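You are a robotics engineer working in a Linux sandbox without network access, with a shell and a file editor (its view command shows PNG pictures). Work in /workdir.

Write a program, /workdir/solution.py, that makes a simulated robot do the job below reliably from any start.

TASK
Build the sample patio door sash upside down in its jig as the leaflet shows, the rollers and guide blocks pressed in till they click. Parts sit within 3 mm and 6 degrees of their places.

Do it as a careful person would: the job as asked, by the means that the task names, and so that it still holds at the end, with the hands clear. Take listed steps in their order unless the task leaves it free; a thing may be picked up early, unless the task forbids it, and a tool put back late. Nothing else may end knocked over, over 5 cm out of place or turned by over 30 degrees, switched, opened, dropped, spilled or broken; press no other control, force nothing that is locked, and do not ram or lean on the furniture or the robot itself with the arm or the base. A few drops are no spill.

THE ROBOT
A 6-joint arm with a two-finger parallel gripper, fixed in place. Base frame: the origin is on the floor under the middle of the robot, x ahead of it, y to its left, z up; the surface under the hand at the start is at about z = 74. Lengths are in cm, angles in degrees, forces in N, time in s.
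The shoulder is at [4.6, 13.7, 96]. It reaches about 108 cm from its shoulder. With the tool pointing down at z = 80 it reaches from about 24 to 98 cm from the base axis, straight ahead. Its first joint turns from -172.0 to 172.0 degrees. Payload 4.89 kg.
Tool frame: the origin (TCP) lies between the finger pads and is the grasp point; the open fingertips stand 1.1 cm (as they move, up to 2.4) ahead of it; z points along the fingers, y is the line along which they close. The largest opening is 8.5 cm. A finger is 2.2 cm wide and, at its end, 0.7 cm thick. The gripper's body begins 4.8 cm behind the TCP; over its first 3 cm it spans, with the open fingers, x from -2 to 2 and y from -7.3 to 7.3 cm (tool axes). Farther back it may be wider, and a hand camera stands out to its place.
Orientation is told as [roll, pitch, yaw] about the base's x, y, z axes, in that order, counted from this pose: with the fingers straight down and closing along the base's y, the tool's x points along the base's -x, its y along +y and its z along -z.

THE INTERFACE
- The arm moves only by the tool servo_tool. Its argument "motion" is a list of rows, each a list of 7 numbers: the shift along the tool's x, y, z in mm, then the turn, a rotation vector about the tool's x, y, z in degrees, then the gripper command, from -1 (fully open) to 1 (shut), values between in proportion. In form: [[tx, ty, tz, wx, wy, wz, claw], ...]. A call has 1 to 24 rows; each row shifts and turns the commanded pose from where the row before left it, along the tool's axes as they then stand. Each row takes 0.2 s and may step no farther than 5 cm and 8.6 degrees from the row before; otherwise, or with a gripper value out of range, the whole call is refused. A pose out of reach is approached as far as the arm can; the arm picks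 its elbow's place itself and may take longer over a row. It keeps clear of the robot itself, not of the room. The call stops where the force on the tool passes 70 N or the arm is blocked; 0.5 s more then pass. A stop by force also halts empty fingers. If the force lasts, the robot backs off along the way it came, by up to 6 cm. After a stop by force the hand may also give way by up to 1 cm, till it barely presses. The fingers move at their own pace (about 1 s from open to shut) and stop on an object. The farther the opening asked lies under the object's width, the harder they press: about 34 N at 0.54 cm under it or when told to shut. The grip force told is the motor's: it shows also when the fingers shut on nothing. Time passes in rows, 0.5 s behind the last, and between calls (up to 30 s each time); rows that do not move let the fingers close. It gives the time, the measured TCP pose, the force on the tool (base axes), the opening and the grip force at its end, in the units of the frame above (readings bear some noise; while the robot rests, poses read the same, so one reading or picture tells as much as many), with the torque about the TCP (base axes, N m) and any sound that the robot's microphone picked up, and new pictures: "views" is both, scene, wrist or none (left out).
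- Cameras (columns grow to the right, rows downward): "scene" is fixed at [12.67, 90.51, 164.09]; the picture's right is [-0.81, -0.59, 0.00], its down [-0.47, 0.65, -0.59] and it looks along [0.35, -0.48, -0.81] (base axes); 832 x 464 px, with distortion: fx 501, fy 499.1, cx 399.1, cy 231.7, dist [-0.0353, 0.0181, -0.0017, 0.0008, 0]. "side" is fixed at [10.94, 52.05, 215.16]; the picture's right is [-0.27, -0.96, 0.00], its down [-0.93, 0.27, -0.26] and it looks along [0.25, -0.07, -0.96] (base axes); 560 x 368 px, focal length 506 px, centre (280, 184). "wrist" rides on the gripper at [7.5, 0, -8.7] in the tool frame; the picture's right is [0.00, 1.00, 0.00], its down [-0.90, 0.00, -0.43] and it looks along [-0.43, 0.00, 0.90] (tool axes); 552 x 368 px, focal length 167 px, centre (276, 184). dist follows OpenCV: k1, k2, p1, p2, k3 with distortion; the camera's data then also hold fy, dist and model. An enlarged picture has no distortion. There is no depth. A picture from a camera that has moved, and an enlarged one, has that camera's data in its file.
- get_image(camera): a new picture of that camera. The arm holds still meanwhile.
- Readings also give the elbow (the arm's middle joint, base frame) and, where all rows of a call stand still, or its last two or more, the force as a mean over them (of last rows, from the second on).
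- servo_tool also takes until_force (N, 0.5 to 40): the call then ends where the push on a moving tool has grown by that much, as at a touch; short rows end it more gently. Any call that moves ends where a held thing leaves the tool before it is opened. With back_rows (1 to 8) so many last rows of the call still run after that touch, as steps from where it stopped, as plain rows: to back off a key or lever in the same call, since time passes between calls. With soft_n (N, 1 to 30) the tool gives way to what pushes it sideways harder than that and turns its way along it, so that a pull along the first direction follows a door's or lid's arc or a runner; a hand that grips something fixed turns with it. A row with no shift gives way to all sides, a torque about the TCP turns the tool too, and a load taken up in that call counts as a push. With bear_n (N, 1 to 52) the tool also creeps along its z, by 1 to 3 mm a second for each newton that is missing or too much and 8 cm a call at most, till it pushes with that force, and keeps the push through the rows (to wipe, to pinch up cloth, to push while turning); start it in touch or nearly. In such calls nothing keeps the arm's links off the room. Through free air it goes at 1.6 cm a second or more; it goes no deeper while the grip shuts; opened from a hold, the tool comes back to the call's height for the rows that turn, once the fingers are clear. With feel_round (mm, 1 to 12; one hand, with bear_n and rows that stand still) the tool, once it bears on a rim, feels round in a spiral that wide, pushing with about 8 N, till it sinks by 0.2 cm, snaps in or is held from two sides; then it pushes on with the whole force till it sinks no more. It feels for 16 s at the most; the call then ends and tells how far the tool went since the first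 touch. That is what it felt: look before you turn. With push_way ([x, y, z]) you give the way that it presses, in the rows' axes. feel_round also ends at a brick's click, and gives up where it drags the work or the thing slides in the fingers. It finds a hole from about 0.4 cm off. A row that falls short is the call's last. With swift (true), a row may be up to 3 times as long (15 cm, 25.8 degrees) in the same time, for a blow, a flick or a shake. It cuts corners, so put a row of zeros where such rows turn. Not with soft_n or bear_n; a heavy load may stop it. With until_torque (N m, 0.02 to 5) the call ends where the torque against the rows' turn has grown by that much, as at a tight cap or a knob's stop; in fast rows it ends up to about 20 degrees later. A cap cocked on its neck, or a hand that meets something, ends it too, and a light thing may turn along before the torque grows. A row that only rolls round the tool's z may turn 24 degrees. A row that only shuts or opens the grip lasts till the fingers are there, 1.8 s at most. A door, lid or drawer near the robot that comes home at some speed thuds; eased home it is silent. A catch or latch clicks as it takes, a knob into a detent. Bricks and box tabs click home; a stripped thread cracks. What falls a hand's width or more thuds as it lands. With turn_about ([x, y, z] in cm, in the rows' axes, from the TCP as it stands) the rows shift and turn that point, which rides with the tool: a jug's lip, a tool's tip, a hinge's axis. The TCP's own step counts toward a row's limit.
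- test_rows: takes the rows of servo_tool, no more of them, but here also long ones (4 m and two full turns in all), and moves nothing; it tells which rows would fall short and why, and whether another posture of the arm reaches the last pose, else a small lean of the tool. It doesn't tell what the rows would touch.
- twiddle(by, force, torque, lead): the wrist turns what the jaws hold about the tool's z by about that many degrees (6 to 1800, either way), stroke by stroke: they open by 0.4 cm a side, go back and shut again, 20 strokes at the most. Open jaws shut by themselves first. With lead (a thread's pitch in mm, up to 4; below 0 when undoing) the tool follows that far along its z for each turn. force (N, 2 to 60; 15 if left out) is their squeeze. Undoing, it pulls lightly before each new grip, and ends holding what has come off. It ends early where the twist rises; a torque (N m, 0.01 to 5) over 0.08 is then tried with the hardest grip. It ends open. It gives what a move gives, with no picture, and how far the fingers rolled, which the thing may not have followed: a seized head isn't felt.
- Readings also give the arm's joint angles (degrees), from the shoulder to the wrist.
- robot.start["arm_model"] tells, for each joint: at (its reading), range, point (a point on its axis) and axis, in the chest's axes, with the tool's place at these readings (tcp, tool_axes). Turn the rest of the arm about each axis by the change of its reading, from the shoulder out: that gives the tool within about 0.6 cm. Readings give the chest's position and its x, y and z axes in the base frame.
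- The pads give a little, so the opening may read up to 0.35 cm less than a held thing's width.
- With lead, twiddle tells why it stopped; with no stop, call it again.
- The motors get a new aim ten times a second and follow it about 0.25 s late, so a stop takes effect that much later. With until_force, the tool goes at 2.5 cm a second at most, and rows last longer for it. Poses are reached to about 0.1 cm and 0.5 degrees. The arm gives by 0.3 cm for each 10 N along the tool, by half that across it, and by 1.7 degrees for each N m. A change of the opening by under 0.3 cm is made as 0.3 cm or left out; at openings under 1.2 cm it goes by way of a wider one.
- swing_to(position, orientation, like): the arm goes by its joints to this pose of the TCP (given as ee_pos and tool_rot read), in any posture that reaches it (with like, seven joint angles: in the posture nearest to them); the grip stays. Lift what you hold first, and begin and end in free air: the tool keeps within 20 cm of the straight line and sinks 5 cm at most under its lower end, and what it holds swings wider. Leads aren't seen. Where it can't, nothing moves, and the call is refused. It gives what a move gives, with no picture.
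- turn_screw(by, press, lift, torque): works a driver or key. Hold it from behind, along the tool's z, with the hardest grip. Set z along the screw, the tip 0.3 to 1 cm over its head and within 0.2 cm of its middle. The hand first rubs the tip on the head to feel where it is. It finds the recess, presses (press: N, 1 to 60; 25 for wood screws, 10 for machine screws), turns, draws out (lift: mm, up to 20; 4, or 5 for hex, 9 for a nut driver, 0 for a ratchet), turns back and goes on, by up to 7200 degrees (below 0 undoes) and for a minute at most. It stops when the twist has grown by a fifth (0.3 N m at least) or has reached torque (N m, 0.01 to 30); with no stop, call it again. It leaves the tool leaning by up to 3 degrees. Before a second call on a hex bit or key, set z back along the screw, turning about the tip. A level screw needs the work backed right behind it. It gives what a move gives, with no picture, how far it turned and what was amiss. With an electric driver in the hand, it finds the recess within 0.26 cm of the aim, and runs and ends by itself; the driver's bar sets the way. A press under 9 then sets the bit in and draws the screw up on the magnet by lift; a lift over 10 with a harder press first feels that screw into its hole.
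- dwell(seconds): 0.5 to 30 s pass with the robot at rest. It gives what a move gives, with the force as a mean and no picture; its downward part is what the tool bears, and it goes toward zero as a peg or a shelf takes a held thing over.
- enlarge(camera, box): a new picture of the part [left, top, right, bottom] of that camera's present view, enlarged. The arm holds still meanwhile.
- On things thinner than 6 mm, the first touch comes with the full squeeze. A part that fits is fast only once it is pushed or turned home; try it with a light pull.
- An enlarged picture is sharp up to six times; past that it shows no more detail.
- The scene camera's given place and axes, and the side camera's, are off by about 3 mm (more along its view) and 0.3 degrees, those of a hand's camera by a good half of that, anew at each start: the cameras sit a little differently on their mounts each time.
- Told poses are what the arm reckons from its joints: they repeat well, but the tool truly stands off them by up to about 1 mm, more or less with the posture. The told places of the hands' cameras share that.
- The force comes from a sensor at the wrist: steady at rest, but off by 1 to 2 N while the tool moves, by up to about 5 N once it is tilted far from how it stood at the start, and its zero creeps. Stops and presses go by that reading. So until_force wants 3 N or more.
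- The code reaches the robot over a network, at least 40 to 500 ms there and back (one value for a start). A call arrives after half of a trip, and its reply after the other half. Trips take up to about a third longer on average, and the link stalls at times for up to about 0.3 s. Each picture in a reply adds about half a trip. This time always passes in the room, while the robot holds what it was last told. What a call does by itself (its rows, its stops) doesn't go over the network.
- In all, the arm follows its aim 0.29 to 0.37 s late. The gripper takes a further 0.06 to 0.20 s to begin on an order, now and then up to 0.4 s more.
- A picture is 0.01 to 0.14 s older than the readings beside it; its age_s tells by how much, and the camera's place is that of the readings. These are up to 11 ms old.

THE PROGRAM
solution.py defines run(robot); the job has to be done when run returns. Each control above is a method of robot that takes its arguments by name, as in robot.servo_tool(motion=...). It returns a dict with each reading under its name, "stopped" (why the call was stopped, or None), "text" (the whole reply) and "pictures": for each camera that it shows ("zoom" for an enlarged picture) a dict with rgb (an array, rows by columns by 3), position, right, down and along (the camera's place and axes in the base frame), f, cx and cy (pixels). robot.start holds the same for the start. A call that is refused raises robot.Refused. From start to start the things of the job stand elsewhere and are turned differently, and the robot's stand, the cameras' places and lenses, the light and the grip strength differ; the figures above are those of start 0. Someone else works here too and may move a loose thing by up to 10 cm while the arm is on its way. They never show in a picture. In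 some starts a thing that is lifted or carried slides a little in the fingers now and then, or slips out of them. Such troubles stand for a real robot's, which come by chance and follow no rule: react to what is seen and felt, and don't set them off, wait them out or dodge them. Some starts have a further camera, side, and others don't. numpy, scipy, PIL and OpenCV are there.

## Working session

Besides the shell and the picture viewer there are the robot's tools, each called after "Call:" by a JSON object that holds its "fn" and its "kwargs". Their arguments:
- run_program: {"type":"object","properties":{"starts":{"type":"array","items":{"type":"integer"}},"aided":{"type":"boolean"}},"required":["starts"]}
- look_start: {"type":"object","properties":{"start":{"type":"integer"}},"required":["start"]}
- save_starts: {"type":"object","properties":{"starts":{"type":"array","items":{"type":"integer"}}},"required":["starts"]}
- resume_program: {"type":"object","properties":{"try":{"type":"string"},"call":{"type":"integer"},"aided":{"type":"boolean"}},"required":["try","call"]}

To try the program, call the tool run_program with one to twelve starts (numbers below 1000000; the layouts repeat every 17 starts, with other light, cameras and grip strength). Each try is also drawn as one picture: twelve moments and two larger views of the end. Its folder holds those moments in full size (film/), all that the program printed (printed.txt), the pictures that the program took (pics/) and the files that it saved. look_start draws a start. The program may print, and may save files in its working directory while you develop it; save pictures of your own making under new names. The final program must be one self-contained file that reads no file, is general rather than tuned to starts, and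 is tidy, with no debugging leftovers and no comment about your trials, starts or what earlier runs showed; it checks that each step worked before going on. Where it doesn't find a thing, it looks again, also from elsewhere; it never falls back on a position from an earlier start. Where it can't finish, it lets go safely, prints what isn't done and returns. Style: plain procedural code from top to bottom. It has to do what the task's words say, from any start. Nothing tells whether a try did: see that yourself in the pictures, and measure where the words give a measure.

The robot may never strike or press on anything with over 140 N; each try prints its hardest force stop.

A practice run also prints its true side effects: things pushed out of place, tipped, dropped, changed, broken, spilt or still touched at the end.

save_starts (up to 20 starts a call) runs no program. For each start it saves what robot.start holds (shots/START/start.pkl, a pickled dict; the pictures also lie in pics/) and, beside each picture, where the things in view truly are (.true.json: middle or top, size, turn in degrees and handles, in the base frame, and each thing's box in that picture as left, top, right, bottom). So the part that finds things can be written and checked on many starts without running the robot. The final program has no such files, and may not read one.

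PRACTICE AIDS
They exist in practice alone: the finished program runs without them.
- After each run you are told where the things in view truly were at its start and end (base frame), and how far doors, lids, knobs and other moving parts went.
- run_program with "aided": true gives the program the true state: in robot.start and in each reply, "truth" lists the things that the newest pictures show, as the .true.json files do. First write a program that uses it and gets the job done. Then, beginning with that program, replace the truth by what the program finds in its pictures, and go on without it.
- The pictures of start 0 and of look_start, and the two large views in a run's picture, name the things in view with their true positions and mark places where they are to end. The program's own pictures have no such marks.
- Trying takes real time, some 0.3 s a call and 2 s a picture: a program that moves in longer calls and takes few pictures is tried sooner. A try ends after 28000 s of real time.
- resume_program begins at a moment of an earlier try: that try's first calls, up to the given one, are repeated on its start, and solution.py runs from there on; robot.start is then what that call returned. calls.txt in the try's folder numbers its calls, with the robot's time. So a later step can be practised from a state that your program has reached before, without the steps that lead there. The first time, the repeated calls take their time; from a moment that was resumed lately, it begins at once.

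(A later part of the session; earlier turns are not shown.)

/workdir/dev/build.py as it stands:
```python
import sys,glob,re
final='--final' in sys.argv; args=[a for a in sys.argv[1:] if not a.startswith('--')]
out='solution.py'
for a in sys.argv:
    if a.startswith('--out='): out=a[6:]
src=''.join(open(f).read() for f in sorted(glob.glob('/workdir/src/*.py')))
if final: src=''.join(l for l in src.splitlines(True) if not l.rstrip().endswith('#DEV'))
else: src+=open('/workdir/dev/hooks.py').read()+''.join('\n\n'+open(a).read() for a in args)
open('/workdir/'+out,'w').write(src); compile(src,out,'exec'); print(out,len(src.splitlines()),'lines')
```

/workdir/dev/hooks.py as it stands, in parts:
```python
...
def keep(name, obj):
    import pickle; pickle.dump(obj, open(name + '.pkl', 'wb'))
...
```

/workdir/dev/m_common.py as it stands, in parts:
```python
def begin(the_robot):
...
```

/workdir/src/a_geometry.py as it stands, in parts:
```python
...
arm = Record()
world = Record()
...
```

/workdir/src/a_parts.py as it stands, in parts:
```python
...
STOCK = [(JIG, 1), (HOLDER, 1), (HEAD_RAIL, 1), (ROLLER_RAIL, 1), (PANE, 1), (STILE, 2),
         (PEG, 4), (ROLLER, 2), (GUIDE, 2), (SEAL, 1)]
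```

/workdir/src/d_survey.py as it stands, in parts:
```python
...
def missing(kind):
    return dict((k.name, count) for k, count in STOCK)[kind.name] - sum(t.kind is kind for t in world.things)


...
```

```bash
cd /workdir && ls runs/ runs/015_start0 && grep -v '^  servo' runs/015_start0/o.txt | head -150
```

```text
runs/:
002_start0
003_start0
004_start0
005_start0
006_start0
007_start0
008_start0
009_start0
010_start0
011_start0
012_start0
012_start15
013_start1
013_start11
013_start12
013_start13
013_start17
013_start2
013_start3
013_start32
013_start5
013_start6
013_start9
014_start11
014_start13
014_start17
014_start3
014_start32
014_start9
015_start0

runs/015_start0:
calls.txt
film
film.png
o.txt
pics
printed.txt
solution.py
[0] bench 1.10 [62. 43. 74.] [0. 0. 0.]
[0]   servo 5  t2.0 [47.41, 15.82, 111.37] [7.5, -25.5, -1.7] F[0.2, -0.4, -0.1] w8.52  
[0]   servo 8  t5.1 [70.72, 13.78, 106.09] [8.8, 10.8, 0.9] F[0.3, 0.0, 0.4] w8.52  
[0]   servo 10  t8.6 [71.09, 35.96, 109.05] [3.4, 10.6, 0.3] F[-0.4, -0.7, 0.3] w8.52  
[0]   servo 8  t11.7 [47.48, 39.05, 111.31] [1.1, -25.4, -0.1] F[-0.1, 0.4, -0.6] w8.52  
[0]   servo 7  t14.6 [47.41, 62.37, 111.23] [-5.4, -25.2, 1.3] F[-0.2, -0.1, -0.5] w8.52  
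[0]   servo 7  t17.5 [67.34, 55.22, 106.67] [3.6, 5.0, 0.2] F[-0.1, 0.1, 0.4] w8.52  
[0]   servo 5  t20.0 [61.64, 67.71, 107.94] [9.3, -4.7, -0.3] F[0.3, -0.6, 0.0] w8.52  
[0]   servo 6  t22.8 [45.55, 77.02, 111.65] [-3.3, -27.7, 1.0] F[0.2, 0.2, -0.8] w8.52  
[2]    cand jig [58.86 42.52 74.  ] [ 0.   0.  90.2] 0.62 0.32 1
[2]   servo 15  t28.6 [57.5, 35.08, 93.24] [0.0, -0.1, -100.1] F[-0.1, 0.0, 0.4] w8.52  
[2]   servo 13  t32.6 [64.42, 39.24, 93.74] [4.7, -3.7, -15.2] F[-0.2, 0.1, 0.0] w8.52  
[2]   servo 13  t36.7 [61.34, 49.55, 93.21] [-0.1, -0.1, 69.9] F[0.0, -0.1, 0.6] w8.52  
[2]   servo 13  t40.8 [51.99, 45.63, 93.24] [-0.2, 0.0, 155.2] F[0.2, -0.1, -0.1] w8.52  
[2] calibration [ 0.06  0.04 -0.15  0.11 -0.13  0.36  0.02  0.21 -0.02 -0.18] 0.75
[11]    cand stile [62.69 18.95 79.98] [180.    0.  -42.9] 0.88 0.54 2
[11]    cand head rail [46.12 69.82 75.58] [ 0.   0.  87.9] 0.86 0.49 1
[11]    cand roller rail [43.46 39.27 76.18] [ 0.   0.  82.6] 0.84 0.44 1
[11]    cand stile [67.55 34.11 79.98] [ 0.   0.  73.3] 0.78 0.40 1
[11]    cand pane [57.37 67.49 81.48] [-2.2 -0.1 90.1] 0.74 0.37 1
[11]    cand pane holder [57.63 67.49 73.98] [ 0.  0. 90.] 0.80 0.38 1
[16]    cand guide block [64.27 24.62 75.08] [ 0.   0.  22.2] 0.81 0.52 2
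[16]    cand corner peg [50.49 53.88 76.48] [ 0.   0.  31.1] 0.76 0.49 4
[16]    cand guide block [49.32 15.04 75.08] [ 0.   0.  46.1] 0.78 0.48 1
[16]    cand corner peg [51.23 71.79 76.48] [ 0.   0.  92.2] 0.76 0.47 3
[16]    cand roller [48.64 21.94 74.68] [-90.    0.   45.5] 0.76 0.43 2
[16]    cand corner peg [64.92 80.81 76.48] [ 0.   0.  24.2] 0.73 0.43 2
[16]    cand dust seal [43.38  3.56 75.18] [  0.    0.  116.7] 0.78 0.40 1
[16]    cand corner peg [41.18 56.98 76.48] [ 0.   0.  50.5] 0.72 0.40 1
[16]    cand roller [78.25 35.84 74.68] [-90.    0.   89.2] 0.66 0.27 1
[16]    cand guide block [47.35 92.11 75.08] [ 0.   0.  91.7] 0.59 0.14 0
[16]    cand guide block [47.23 91.98 75.08] [ 90.    0.  177.8] 0.51 0.10 0
[16]    cand roller [58.93 86.64 74.68] [ 90.    0.  163.6] 0.37 0.07 0
[16]    cand dust seal [51.69 86.06 74.68] [90.   0.  34.6] 0.32 0.05 0
[16]    cand corner peg [67.62 -5.48 74.78] [90.  0. 45.] 0.36 0.05 0
[20] grips [1600, 1460, 1080, 2028, 2856, 1442, 484, 888]
[20] STEP head rail [np.float64(4.28)] pick [46.12 69.82 78.28] [-180.     0.   -92.1] place [58.65 42.54 79.08] [-180.    0.  -90.] 2.60
[20]   servo 1  t60.6 [52.0, 45.63, 93.23] [-0.2, 0.0, 155.1] F[0.4, 0.1, -0.7] w4.63  
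[20]   servo 14  t64.4 [46.03, 69.74, 82.16] [-0.1, 0.2, 87.9] F[-0.1, 0.0, 0.5] w4.63  
[20]   servo 3  t66.0 [46.04, 69.73, 82.15] [-0.1, 0.1, 87.8] F[-0.1, 0.1, 0.5] w4.63  
[20] look head rail [46.09 69.8  75.58] [ 0.   0.  88.4] 0.08 shift [0.04 0.49] ERR [ 5.09 -2.5  -0.02] yaw 88.4/-91.0 tilt 0.0/0
[20] TROUBLE the head rail is not where it was
[20]   servo 1  t68.0 [46.04, 69.73, 82.18] [-0.2, 0.1, 87.9] F[-0.3, -0.1, 0.3] w6.04  
[20]   servo 2  t69.4 [46.04, 69.75, 86.22] [-0.2, 0.1, 87.9] F[-0.4, -0.1, 0.1] w6.04  
[20]   servo 14  t73.3 [45.57, 77.02, 111.75] [-3.0, -27.6, 0.6] F[0.1, 0.0, -0.8] w6.04  
[20]   servo 6  t75.9 [61.77, 67.71, 107.98] [9.5, -4.4, -0.4] F[0.1, -0.1, 0.2] w6.04  
[20]   servo 5  t78.4 [67.31, 55.19, 106.63] [3.9, 5.1, 0.2] F[-0.4, -0.4, 0.1] w6.04  
[20]   servo 7  t81.2 [47.53, 62.4, 111.33] [-5.6, -25.4, 1.0] F[0.0, 0.2, -0.4] w6.04  
[20]   servo 7  t84.1 [47.48, 39.09, 111.3] [1.0, -25.5, 0.0] F[-0.1, 0.6, -0.3] w6.04  
[20]   servo 8  t87.2 [71.11, 35.95, 108.98] [3.5, 10.6, 0.5] F[-0.2, -0.3, 1.0] w6.04  
[20]   servo 10  t90.7 [70.77, 13.79, 106.09] [9.1, 10.8, 0.6] F[0.2, -0.4, 0.6] w6.04  
[20]   servo 8  t93.7 [47.45, 15.85, 111.36] [7.6, -25.1, -1.8] F[0.5, 0.0, -0.5] w6.04  
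[23]    cand head rail [41.13 72.43 75.58] [ 0.   0.  88.6] 0.83 0.33 1
[23] STEP head rail [np.float64(1.37)] pick [41.13 72.43 76.78] [-180.     0.   -91.4] place [58.65 42.54 77.58] [-180.    0.  -90.] 2.60
[23]   servo 1  t98.7 [47.46, 15.84, 111.34] [7.6, -25.0, -1.8] F[0.3, 0.2, -0.6] w4.63  
[23]   servo 23  t104.4 [41.04, 72.44, 82.09] [0.1, 0.0, 88.5] F[-0.2, -0.3, 0.6] w4.63  
[23]   servo 3  t106.0 [41.06, 72.43, 82.06] [0.1, -0.1, 88.6] F[-0.3, 0.2, 0.5] w4.63  
[23] look head rail [41.11 72.41 75.58] [ 0.   0.  88.6] 0.78 shift [0.04 0.01] ERR [ 0.11  0.11 -0.02] yaw 88.6/-91.0 tilt 0.0/0
[23]   servo 3  t108.1 [40.98, 72.36, 82.14] [-0.1, 0.2, 88.3] F[0.2, 0.0, 0.2] w4.63  
[23]   servo 11 {'until_force': 8} t111.3 [41.0, 72.38, 76.75] [-0.1, 0.2, 88.3] F[-0.3, -0.2, 0.7] w4.63  
[23]   servo 1  t112.9 [41.0, 72.39, 76.78] [-0.1, 0.1, 88.4] F[-0.3, -0.2, 0.5] w2.59  
[23]   servo 2  t114.3 [41.06, 72.36, 78.27] [-0.1, 0.2, 88.3] F[0.1, 0.0, -1.3] w2.59  
[23]   servo 19  t119.1 [58.5, 42.43, 80.35] [-0.2, 0.2, 89.9] F[-0.3, -0.2, -0.8] w2.59  
[23]   servo 3  t120.7 [58.52, 42.44, 80.37] [-0.2, 0.2, 90.1] F[-0.5, 0.0, -0.9] w2.59  
[23] hold [ 0.    0.   -0.01] [0.   0.45 0.11] 0.69 132 ERR [ 0.09  0.03 -0.02] yaw 90.0/-90.0 tilt 0.6/0
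[23] base jig [-0.04  0.04  0.  ] 0.02 0.60 165 
[23]   servo 3  t122.7 [58.55, 42.61, 79.75] [0.3, -0.4, 89.8] F[0.0, -0.1, -0.6] w2.59  
[23]   servo 10 {'until_force': 10} t125.7 [58.56, 42.62, 77.61] [0.1, 0.0, 90.0] F[-2.4, -1.0, 5.7] w2.59  
[23] MISS 0.04 short 0.00
[23]   servo 1  t127.5 [58.56, 42.63, 77.61] [0.1, 0.0, 90.0] F[-0.4, -0.1, 0.6] w3.84  
[23]   servo 3  t129.1 [58.55, 42.53, 82.92] [0.1, -0.5, 90.0] F[-0.4, -0.1, -0.1] w3.84  
[24] placed [0.01 0.05 0.09] [-0.    0.17 -0.4 ] 0.78 138 ERR [0.12 0.03 0.07] yaw 89.6/-90.0 tilt 0.2/0
[25] STEP first lower peg [np.float64(1.45), np.float64(1.52), np.float64(2.15), None] pick [41.19 57.   79.37] [-180.    0. -129.] place [58.59 32.71 80.87] [180.    0.  179.8] 1.60
[25]   servo 1  t132.6 [58.55, 42.54, 82.91] [0.1, -0.4, 90.0] F[-0.3, 0.0, -0.1] w3.52  
[25]   servo 9  t135.4 [41.16, 57.05, 83.95] [-0.2, 0.0, 50.8] F[0.6, -0.1, 0.4] w3.52  
[25]   servo 3  t137.0 [41.18, 57.11, 83.93] [-0.1, 0.0, 50.7] F[-0.2, -0.2, 0.4] w3.52  
[25] look corner peg [41.2  57.04 76.48] [ 0.   0.  51.1] 0.82 shift [0.04 0.09] ERR [ 0.2   0.14 -0.02] yaw 51.1/-129.0 tilt 0.0/0
[25]   servo 3  t139.1 [41.1, 57.06, 83.91] [-0.1, 0.0, 51.1] F[0.1, -0.1, 0.8] w3.52  
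[25]   servo 10 {'until_force': 8} t142.1 [41.09, 57.06, 79.37] [-0.1, 0.0, 51.1] F[-0.1, -0.5, 0.5] w3.52  
[25]   servo 1  t143.8 [41.09, 57.06, 79.37] [-0.1, 0.0, 51.1] F[0.0, -0.6, 0.5] w1.6  
[25]   servo 2  t145.2 [41.1, 57.06, 80.88] [-0.1, 0.0, 51.1] F[-0.2, -0.4, -0.1] w1.6  
[25]   servo 12  t148.8 [58.55, 32.69, 84.34] [-0.2, 0.3, 0.0] F[-0.5, -0.2, 0.5] w1.6  
[25]   servo 3  t150.4 [58.55, 32.69, 84.38] [-0.1, 0.2, 0.1] F[-0.6, 0.2, 0.0] w1.6  
[25] hold [ 0.04 -0.   -0.  ] [ 0.01  0.04 -0.  ] 0.95 19 ERR [ 0.16  0.01 -0.01] yaw 0.1/180.0 tilt 0.3/0
[25] base head rail [ 0.07 -0.01  0.  ] 0.01 0.85 152 ERR [ 0.19  0.   -0.02] yaw 89.8/-90.0 tilt 0.0/0
[25]   servo 3  t152.5 [58.63, 32.74, 83.85] [0.2, -0.1, -0.2] F[-0.1, 0.1, 0.5] w1.6  
[25]   servo 14 {'until_force': 10} t156.3 [58.69, 32.68, 80.77] [0.1, -0.1, -0.2] F[-1.0, -1.0, 4.8] w1.6  
[25] MISS -0.10 short 0.00
[25]   servo 1  t158.1 [58.69, 32.68, 80.77] [0.1, -0.1, -0.2] F[0.0, -0.3, 0.6] w2.81  
[25]   servo 3  t159.7 [58.66, 32.68, 85.39] [0.1, -0.1, -0.2] F[-0.1, 0.1, 0.5] w2.81  
[25] placed [ 0.01 -0.    0.04] [ 0.02 -0.01 -0.02] 0.81 38 ERR [0.16 0.   0.12] yaw 89.8/180.0 tilt 0.0/0
[26] STEP second lower peg [np.float64(1.8), np.float64(2.72), None] pick [50.5  53.89 79.67] [180.    0.  121.2] place [58.72 52.5  81.17] [180.    0.   89.8] 1.60
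[26]   servo 1  t162.8 [58.68, 32.69, 85.4] [0.1, -0.1, -0.2] F[-0.1, 0.2, 0.4] w3.6  
[26]   servo 11  t166.1 [50.46, 53.92, 83.92] [0.0, 0.1, -59.0] F[-0.2, 0.4, 0.6] w3.6  
[26]   servo 3  t167.7 [50.46, 53.92, 83.94] [0.0, 0.1, -58.8] F[-0.1, -0.4, 0.2] w3.6  
[26] look corner peg [50.48 53.78 76.48] [ 0.   0.  32.1] 0.89 shift [0.11 0.95] ERR [ 0.18 -0.02 -0.02] yaw 32.1/32.0 tilt 0.0/0
[26]   servo 3  t169.7 [50.45, 53.79, 83.89] [0.1, -0.2, -58.0] F[-0.4, -0.1, 0.1] w3.6  
[26]   servo 9 {'until_force': 8} t172.5 [50.45, 53.78, 79.67] [0.1, -0.2, -57.9] F[-0.2, -0.1, 0.5] w3.6  
[26]   servo 1  t174.3 [50.44, 53.77, 79.67] [0.1, -0.2, -57.9] F[-0.3, 0.0, 0.5] w1.6  
[26]   servo 2  t175.7 [50.44, 53.78, 81.09] [0.1, -0.2, -57.9] F[-0.4, 0.0, -0.2] w1.6  
[26]   servo 11  t178.9 [58.67, 52.46, 84.61] [0.3, 0.0, -90.1] F[-0.7, -0.3, 0.0] w1.6  
[26]   servo 3  t180.5 [58.67, 52.47, 84.66] [0.3, 0.0, -90.4] F[-0.1, 0.1, -0.2] w1.6  
[26] hold [ 0.09 -0.    0.  ] [ 0.    0.11 -0.  ] 0.98 21 ERR [0.14 0.12 0.15] yaw -0.4/-1.0 tilt 0.3/0
[26] base head rail [-0.   -0.01  0.  ] 0.00 0.72 26 ERR [ 0.18 -0.01 -0.02] yaw 89.8/-90.0 tilt 0.0/0
[26]   servo 3  t182.6 [58.66, 52.35, 84.18] [-0.3, -0.5, -90.4] F[-0.1, -0.3, 0.5] w1.6  
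[26]   servo 14 {'until_force': 10} t186.3 [58.62, 52.37, 81.23] [-0.3, -0.5, -90.3] F[-1.7, -1.0, 7.5] w1.6  
[26] MISS 0.05 short 0.00
[26]   servo 1  t188.4 [58.61, 52.38, 81.23] [-0.3, -0.5, -90.3] F[-0.3, 0.1, 0.6] w2.81  
[26]   servo 3  t190.0 [58.62, 52.38, 85.43] [-0.3, -0.5, -90.3] F[-0.2, 0.0, -0.1] w2.81  
[26] placed [-0.05 -0.03  0.07] [-0.08 -0.05 -0.04] 0.89 38 ERR [0.07 0.07 0.15] yaw 89.8/-1.0 tilt 0.1/0
[26] STEP first stile [np.float64(0.95), np.float64(1.24)] pick [67.55 34.12 84.58] [180.    0.   73.4] place [58.65 32.69 88.58] [180.    0.   89.8] 2.60
[26]   servo 1  t192.5 [58.62, 52.39, 85.42] [-0.3, -0.5, -90.3] F[-0.2, -0.3, -0.2] w4.6  
[26]   servo 9  t195.3 [67.55, 34.07, 90.91] [-0.1, -0.2, -106.4] F[-0.5, 0.0, 0.4] w4.6  
[26]   servo 3  t196.9 [67.54, 34.07, 90.95] [-0.1, -0.2, -106.6] F[-0.3, 0.2, 0.1] w4.6  
[26] look stile [67.46 34.06 79.98] [ 0.   0.  72.4] 0.87 shift [0.11 1.  ] ERR [ 0.06 -0.04 -0.02] yaw 72.4/73.0 tilt 0.0/0
[26]   servo 3  t199.0 [67.33, 34.01, 90.86] [0.0, -0.2, -107.8] F[0.2, -0.1, 0.2] w4.6  
[26]   servo 13 {'until_force': 8} t202.5 [67.36, 34.06, 84.55] [0.0, -0.2, -107.8] F[-0.3, 0.0, 0.3] w4.6  
[26]   servo 1  t204.1 [67.36, 34.06, 84.57] [0.0, -0.2, -107.8] F[-0.5, -0.3, 0.4] w2.59  
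[26]   servo 2  t205.5 [67.35, 34.04, 86.04] [0.0, -0.2, -107.8] F[-0.2, -0.1, -0.8] w2.59  
[26]   servo 8  t208.1 [58.55, 32.68, 92.03] [0.1, -0.2, -90.4] F[0.1, -0.1, -0.8] w2.59  
[26]   servo 3  t209.7 [58.56, 32.67, 92.05] [0.1, -0.2, -90.1] F[-0.1, -0.4, -0.3] w2.59  
[26] hold [-0.    0.01 -0.  ] [-0.16 -0.02  0.03] 0.83 122 ERR [ 0.15 -0.   -0.05] yaw 89.9/89.0 tilt 0.3/0
[26] base head rail [ 0.   -0.01  0.  ] 0.04 0.79 133 ERR [ 0.19  0.08 -0.02] yaw 89.9/-90.0 tilt 0.0/0
[26]   servo 3  t211.8 [58.56, 32.68, 91.6] [-0.1, 0.0, -90.3] F[0.0, -0.3, -0.2] w2.59  
[27]   servo 14 {'until_force': 10} t215.6 [58.57, 32.64, 88.55] [-0.1, -0.1, -90.3] F[-0.2, -0.8, 4.7] w2.59  
[27] MISS -0.03 short 0.00
[27]   servo 1  t217.4 [58.57, 32.64, 88.55] [-0.1, -0.1, -90.3] F[0.2, -0.2, 0.2] w3.84  
[27]   servo 4  t219.2 [58.58, 32.64, 94.92] [-0.1, 0.0, -90.3] F[-0.1, -0.1, 0.0] w3.84  
[27] placed [ 0.01 -0.02  0.02] [-0.22 -0.05 -0.33] 0.86 115 ERR [ 0.18 -0.04  0.  ] yaw 89.5/89.0 tilt 0.2/0
[27] STEP second stile [np.float64(1.16)] pick [62.68 18.96 84.58] [180.  -0. 137.] place [58.71 52.48 88.58] [180.    0.   89.9] 2.60
[27]   servo 1  t221.3 [58.59, 32.64, 94.9] [-0.1, -0.1, -90.3] F[-0.2, -0.1, 0.0] w4.63  
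[27]   servo 10  t224.3 [62.58, 18.92, 90.89] [-0.2, 0.1, -43.0] F[-0.3, 0.2, 0.6] w4.63  
[27]   servo 3  t225.8 [62.6, 18.92, 90.96] [-0.2, 0.1, -43.0] F[-0.1, 0.0, 0.6] w4.63  
[27] look stile [62.68 18.91 79.98] [180.    0.  -43.2] 0.89 shift [0.04 0.2 ] ERR [ 0.18 -0.09 -0.02] yaw -43.2/-43.0 tilt 0.0/0
[27]   servo 3  t227.9 [62.62, 18.86, 90.91] [0.1, 0.1, -43.3] F[-0.3, 0.0, 0.8] w4.63  
[27]   servo 13 {'until_force': 8} t231.5 [62.63, 18.89, 84.57] [0.1, 0.1, -43.3] F[-0.4, -0.3, 0.2] w4.63  
[27]   servo 1  t233.2 [62.63, 18.89, 84.56] [0.1, 0.1, -43.3] F[-0.5, -0.1, 0.3] w2.59  
[27]   servo 2  t234.6 [62.59, 18.88, 86.06] [0.1, 0.1, -43.3] F[-0.4, 0.1, -0.8] w2.59  
[27]   servo 19  t239.5 [58.71, 52.48, 91.96] [0.2, 0.0, -90.2] F[-0.4, -0.6, -0.4] w2.59  
[27]   servo 3  t241.1 [58.72, 52.47, 92.01] [0.2, 0.0, -90.1] F[0.0, -0.1, -0.3] w2.59  
[27] hold [ 0.01  0.   -0.01] [-0.01 -0.65  0.  ] 0.91 65 ERR [ 0.11 -0.02  0.38] yaw -90.1/-90.0 tilt 0.6/2
[27] base head rail [ 0. -0.  0.] 0.00 0.71 14 ERR [ 0.19  0.08 -0.02] yaw 89.9/-90.0 tilt 0.0/0
[27]   servo 3  t243.2 [58.69, 52.44, 91.63] [-0.1, 0.4, -90.6] F[-0.1, -0.6, -0.2] w2.59  
[27]   servo 14 {'until_force': 10} t247.0 [58.64, 52.45, 89.03] [-0.2, 0.6, -90.5] F[-0.4, 0.1, 1.5] w2.59 stopped in row 14: the force on the tool changed by as much as was asked; the commanded po 
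[27] MISS 0.46 short 0.00
[27]   servo 1  t248.4 [58.64, 52.44, 89.01] [-0.2, 0.5, -90.5] F[0.0, -0.4, 0.6] w3.84  
[27]   servo 3  t250.0 [58.65, 52.3, 94.85] [-0.1, 0.6, -90.5] F[-0.4, -0.5, 0.2] w3.84  
[27] placed [-0.03 -0.07  0.07] [ 0.19  0.28 -0.28] 0.85 78 ERR [0.08 0.01 0.06] yaw -90.4/-91.0 tilt 0.3/0
[27] STEP pane [np.float64(0.98)] pick [57.12 67.48 87.85] [177.8  -0.1  90. ] place [58.67 42.52 90.35] [180.   0.  90.] 0.60
[27]   servo 1  t252.2 [58.66, 52.32, 94.83] [-0.2, 0.6, -90.5] F[-0.2, -0.7, 0.1] w2.56  
```

```bash
cd /workdir && grep -v '\]   servo' runs/015_start0/o.txt | sed -n '/STEP pane/,$p'; cat runs/015_start0/printed.txt | tail -20; cat shots/0/pics/000_scene.true.json | head -c 3500
```

```text
[27] STEP pane [np.float64(0.98)] pick [57.12 67.48 87.85] [177.8  -0.1  90. ] place [58.67 42.52 90.35] [180.   0.  90.] 0.60
[27] look pane [57.32 67.37 81.48] [-2.2 -0.1 90.1] 0.79 shift [0.14 0.09] ERR [ 0.12 -0.03 -0.02] yaw 90.1/-90.0 tilt 2.2/2
[27] hold [-0.01  0.01 -0.  ] [0.02 0.02 0.1 ] 0.59 35 ERR [ 0.15 -0.01 -0.1 ] yaw 90.0/-90.0 tilt 0.1/0
[27] base stile [0.01 0.   0.  ] 0.00 0.85 17 ERR [ 0.17 -0.05 -0.02] yaw 89.4/89.0 tilt 0.0/0
[27] base stile [ 0.01 -0.    0.  ] 0.00 0.93 19 ERR [ 0.08 -0.02 -0.02] yaw -90.5/-91.0 tilt 0.0/0
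[27] MISS -0.18 short 0.00
[27] placed [-0.01  0.01  0.  ] [-0.05  0.04 -0.16] 0.67 41 ERR [ 0.17 -0.07  0.09] yaw 89.8/-90.0 tilt 0.1/0
[28] STEP first upper peg [np.float64(1.43), np.float64(4.75)] pick [51.24 71.81 79.37] [-180.     0.    92.3] place [58.67 32.65 92.87] [180.    0.   89.4] 1.60
[28] look corner peg [51.15 71.67 76.48] [ 0.   0.  91.8] 0.82 shift [0.17 0.5 ] ERR [ 0.05 -0.03 -0.02] yaw 91.8/2.0 tilt 0.0/0
[28] hold [-0.03 -0.   -0.01] [ 0.01 -0.07 -0.  ] 0.96 19 ERR [ 0.13 -0.    0.04] yaw 89.5/-1.0 tilt 0.1/0
[28] base stile [-0.03  0.01  0.  ] 0.00 0.85 76 ERR [ 0.14 -0.04 -0.02] yaw 89.4/90.0 tilt 0.0/0
[28] MISS -0.08 short 0.00
[28] placed [0.01 0.   0.  ] [-0.02 -0.02 -0.05] 0.84 38 ERR [ 0.15 -0.04  0.09] yaw 89.4/-1.0 tilt 0.0/0
[28] STEP second upper peg [np.float64(5.0)] pick [64.07 80.44 79.58] [180.  -30.   24.1] place [58.69 53.3  93.08] [-180.   -30.   -90.5] 1.60
[28] look corner peg [64.87 80.77 76.48] [ 0.   0.  23.8] 0.57 shift [0.06 0.3 ] ERR [ 0.17  0.07 -0.02] yaw 23.8/114.0 tilt 0.0/0
[29] hold [-0.03 -0.   -0.  ] [-0.    0.01 -0.  ] 0.77 13 ERR [ 0.08 -0.07 -0.07] yaw -90.3/-1.0 tilt 0.3/1
[29] base stile [0.01 0.01 0.  ] 0.00 0.35 12 ERR [ 0.09 -0.02 -0.02] yaw -90.5/-90.0 tilt 0.0/0
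[29] MISS -0.15 short 0.00
[29] placed [0.02 0.04 0.  ] [ 0.03  0.05 -0.01] 0.64 32 ERR [0.1  0.02 0.08] yaw 89.5/-1.0 tilt 0.1/0
[29] STEP roller rail [np.float64(1.33)] pick [43.46 39.28 77.38] [180.    0.  -97.5] place [58.66 42.52 93.38] [-180.     0.   -90.1] 2.60
[29] look roller rail [43.46 39.27 76.18] [ 0.   0.  82.6] 0.78 shift [0.01 0.09] ERR [ 0.16  0.07 -0.02] yaw 82.6/-97.0 tilt 0.0/0
[29] hold [-0.02  0.01 -0.03] [0.02 0.64 0.15] 0.74 120 ERR [0.12 0.   0.03] yaw 89.7/-90.0 tilt 0.7/0
[29] base stile [0. 0. 0.] 0.00 0.00 1 ERR [ 0.14 -0.04 -0.02] yaw 89.4/90.0 tilt 0.0/0
[29] base stile [0. 0. 0.] 0.00 0.00 1 ERR [ 0.08 -0.02 -0.02] yaw -90.5/-90.0 tilt 0.0/0
[29] MISS 0.04 short 0.00
[29] placed [0.07 0.05 0.07] [ 0.09  0.17 -0.09] 0.85 127 ERR [0.13 0.07 0.05] yaw 89.8/-90.0 tilt 0.2/0
Traceback (most recent call last):
  File "solution.py", line 1167, in run
    thing,plan,turn,short,seat=simple_step(step); break
                               ~~~~~~~~~~~^^^^^^
  File "solution.py", line 1149, in simple_step
    note('STEP',step.name,[p and round(p.cost,2) for _,p in plans],'pick',show(thing.pose@plan.grip.tools),'place',show(plan.goal@plan.grip.tools),plan.grip.widths)
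                                                                                          ^^^^^^^^^
AttributeError: 'NoneType' object has no attribute 'grip'
{"time_s": 0.0, "things": [{"name": "head rail", "centre": [46.0, 69.7, 75.6], "size": [23.0, 2.6, 3.2], "yaw": -92.0, "tilt": 0, "foot_top_z": [74.0, 77.2], "box": [265, 302, 363, 408]}, {"name": "corner peg", "centre": [51.1, 71.7, 76.5], "size": [1.6, 1.6, 5.0], "yaw": 2.0, "tilt": 0, "foot_top_z": [74.0, 79.0], "box": [281, 333, 298, 353]}, {"name": "corner peg", "centre": [50.3, 53.8, 76.5], "size": [1.6, 1.6, 5.0], "yaw": 32.0, "tilt": 0, "foot_top_z": [74.0, 79.0], "box": [347, 270, 357, 288]}, {"name": "corner peg", "centre": [41.0, 56.9, 76.5], "size": [1.6, 1.6, 5.0], "yaw": -129.0, "tilt": 0, "foot_top_z": [74.0, 79.0], "box": [374, 304, 385, 324]}, {"name": "corner peg", "centre": [64.7, 80.7, 76.5], "size": [1.6, 1.6, 5.0], "yaw": 114.0, "tilt": 0, "foot_top_z": [74.0, 79.0], "box": [193, 329, 213, 348]}, {"name": "sash stile", "centre": [62.5, 19.0, 80.0], "size": [3.2, 2.6, 12.0], "yaw": -43.0, "tilt": 0, "foot_top_z": [74.0, 86.0], "box": [397, 120, 411, 167]}, {"name": "sash stile", "centre": [67.4, 34.1, 80.0], "size": [3.2, 2.6, 12.0], "yaw": 73.0, "tilt": 0, "foot_top_z": [74.0, 86.0], "box": [336, 148, 358, 197]}, {"name": "acrylic pane", "centre": [57.2, 67.4, 81.5], "size": [17.4, 0.6, 13.4], "yaw": -90.0, "tilt": 2, "foot_top_z": [74.8, 88.2], "box": [233, 247, 312, 346]}, {"name": "roller rail", "centre": [43.3, 39.2, 76.2], "size": [23.0, 2.6, 4.4], "yaw": -97.0, "tilt": 0, "foot_top_z": [74.0, 78.4], "box": [379, 209, 461, 291]}, {"name": "dust seal", "centre": [43.3, 3.6, 75.2], "size": [3.6, 1.4, 2.4], "yaw": -63.0, "tilt": 0, "foot_top_z": [74.0, 76.4], "box": [498, 147, 505, 164]}, {"name":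 "sash roller", "centre": [48.5, 21.9, 74.7], "size": [5.0, 1.4, 3.7], "yaw": -135.0, "tilt": 90, "foot_top_z": [74.0, 75.4], "box": [432, 183, 455, 199]}, {"name": "guide block", "centre": [64.1, 24.6, 75.1], "size": [2.2, 2.2, 2.2], "yaw": 112.0, "tilt": 0, "foot_top_z": [74.0, 76.2], "box": [379, 163, 390, 174]}, {"name": "sash roller", "centre": [78.2, 35.8, 74.7], "size": [5.0, 1.4, 3.7], "yaw": -90.0, "tilt": 90, "foot_top_z": [74.0, 75.4], "box": [307, 162, 319, 179]}, {"name": "guide block", "centre": [49.2, 15.1, 75.1], "size": [2.2, 2.2, 2.2], "yaw": 136.0, "tilt": 0, "foot_top_z": [74.0, 76.2], "box": [452, 166, 464, 177]}, {"name": "oil bottle", "centre": [67.0, -4.3, 78.9], "size": [3.4, 3.4, 9.8], "yaw": -90.0, "tilt": 0, "foot_top_z": [74.0, 83.8], "box": [433, 75, 447, 109]}, {"name": "track brush", "centre": [63.7, -10.3, 78.3], "size": [2.2, 2.2, 8.6], "yaw": -90.0, "tilt": 0, "foot_top_z": [74.0, 82.6], "box": [457, 70, 468, 101]}]}
```

View /workdir/start0/pics/000_scene.png

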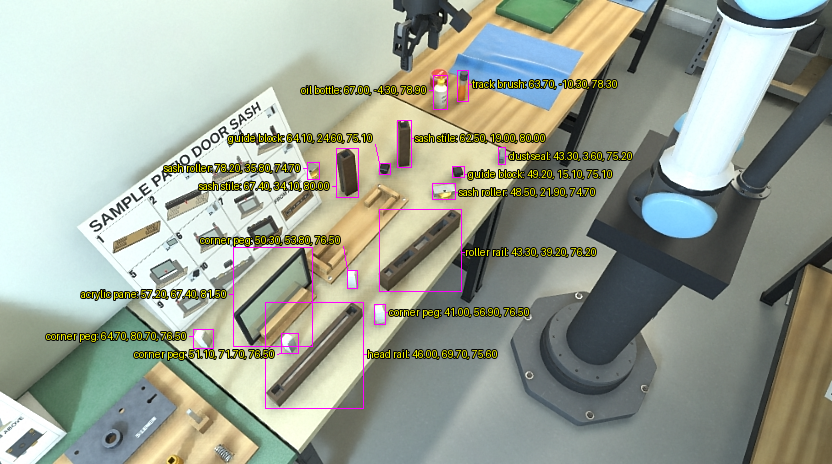

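```bash
cd /workdir && cat > dev/m_survey.py <<'EOF'
def run(the_robot):
    begin(the_robot)
    keep('w', dict(things=[(t.kind.name, t.pose, getattr(t,'quality',0), getattr(t,'merit',0)) for t in world.things], bench=world.bench, mount=arm.mount_error, aim=arm.aim, top=world.top))
    print('missing', [(k.name, missing(k)) for k,_ in STOCK if missing(k)])
EOF
python3 dev/build.py dev/m_common.py dev/m_survey.py; cat dev/mont.py; ls dev
```

```text
solution.py 1165 lines
import cv2,numpy as np,sys
def mont(ims,out,cols=3,w=552,h=368):
    T=[]
    for i in ims:
        if isinstance(i,str): i=cv2.imread(i)
        s=min(w/i.shape[1],h/i.shape[0])
        if abs(s-1)>1e-6: i=cv2.resize(i,None,fx=s,fy=s,interpolation=cv2.INTER_AREA if s<1 else cv2.INTER_CUBIC)
        c=np.zeros((h,w,3),np.uint8); c[:min(h,i.shape[0]),:min(w,i.shape[1])]=i[:h,:w]; T.append(c)
    while len(T)%cols: T.append(T[0]*0)
    cv2.imwrite(out,np.vstack([np.hstack(T[k:k+cols]) for k in range(0,len(T),cols)]))
if __name__=='__main__':
    mont(sys.argv[3:],sys.argv[1],int(sys.argv[2]))
base.py
base2.py
bench0.py
build.py
fitlib.py
hooks.py
lib.py
m_a.py
m_common.py
m_survey.py
mont.py
ortho.py
t1.py
t2.py
t3.py
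t4.py
```

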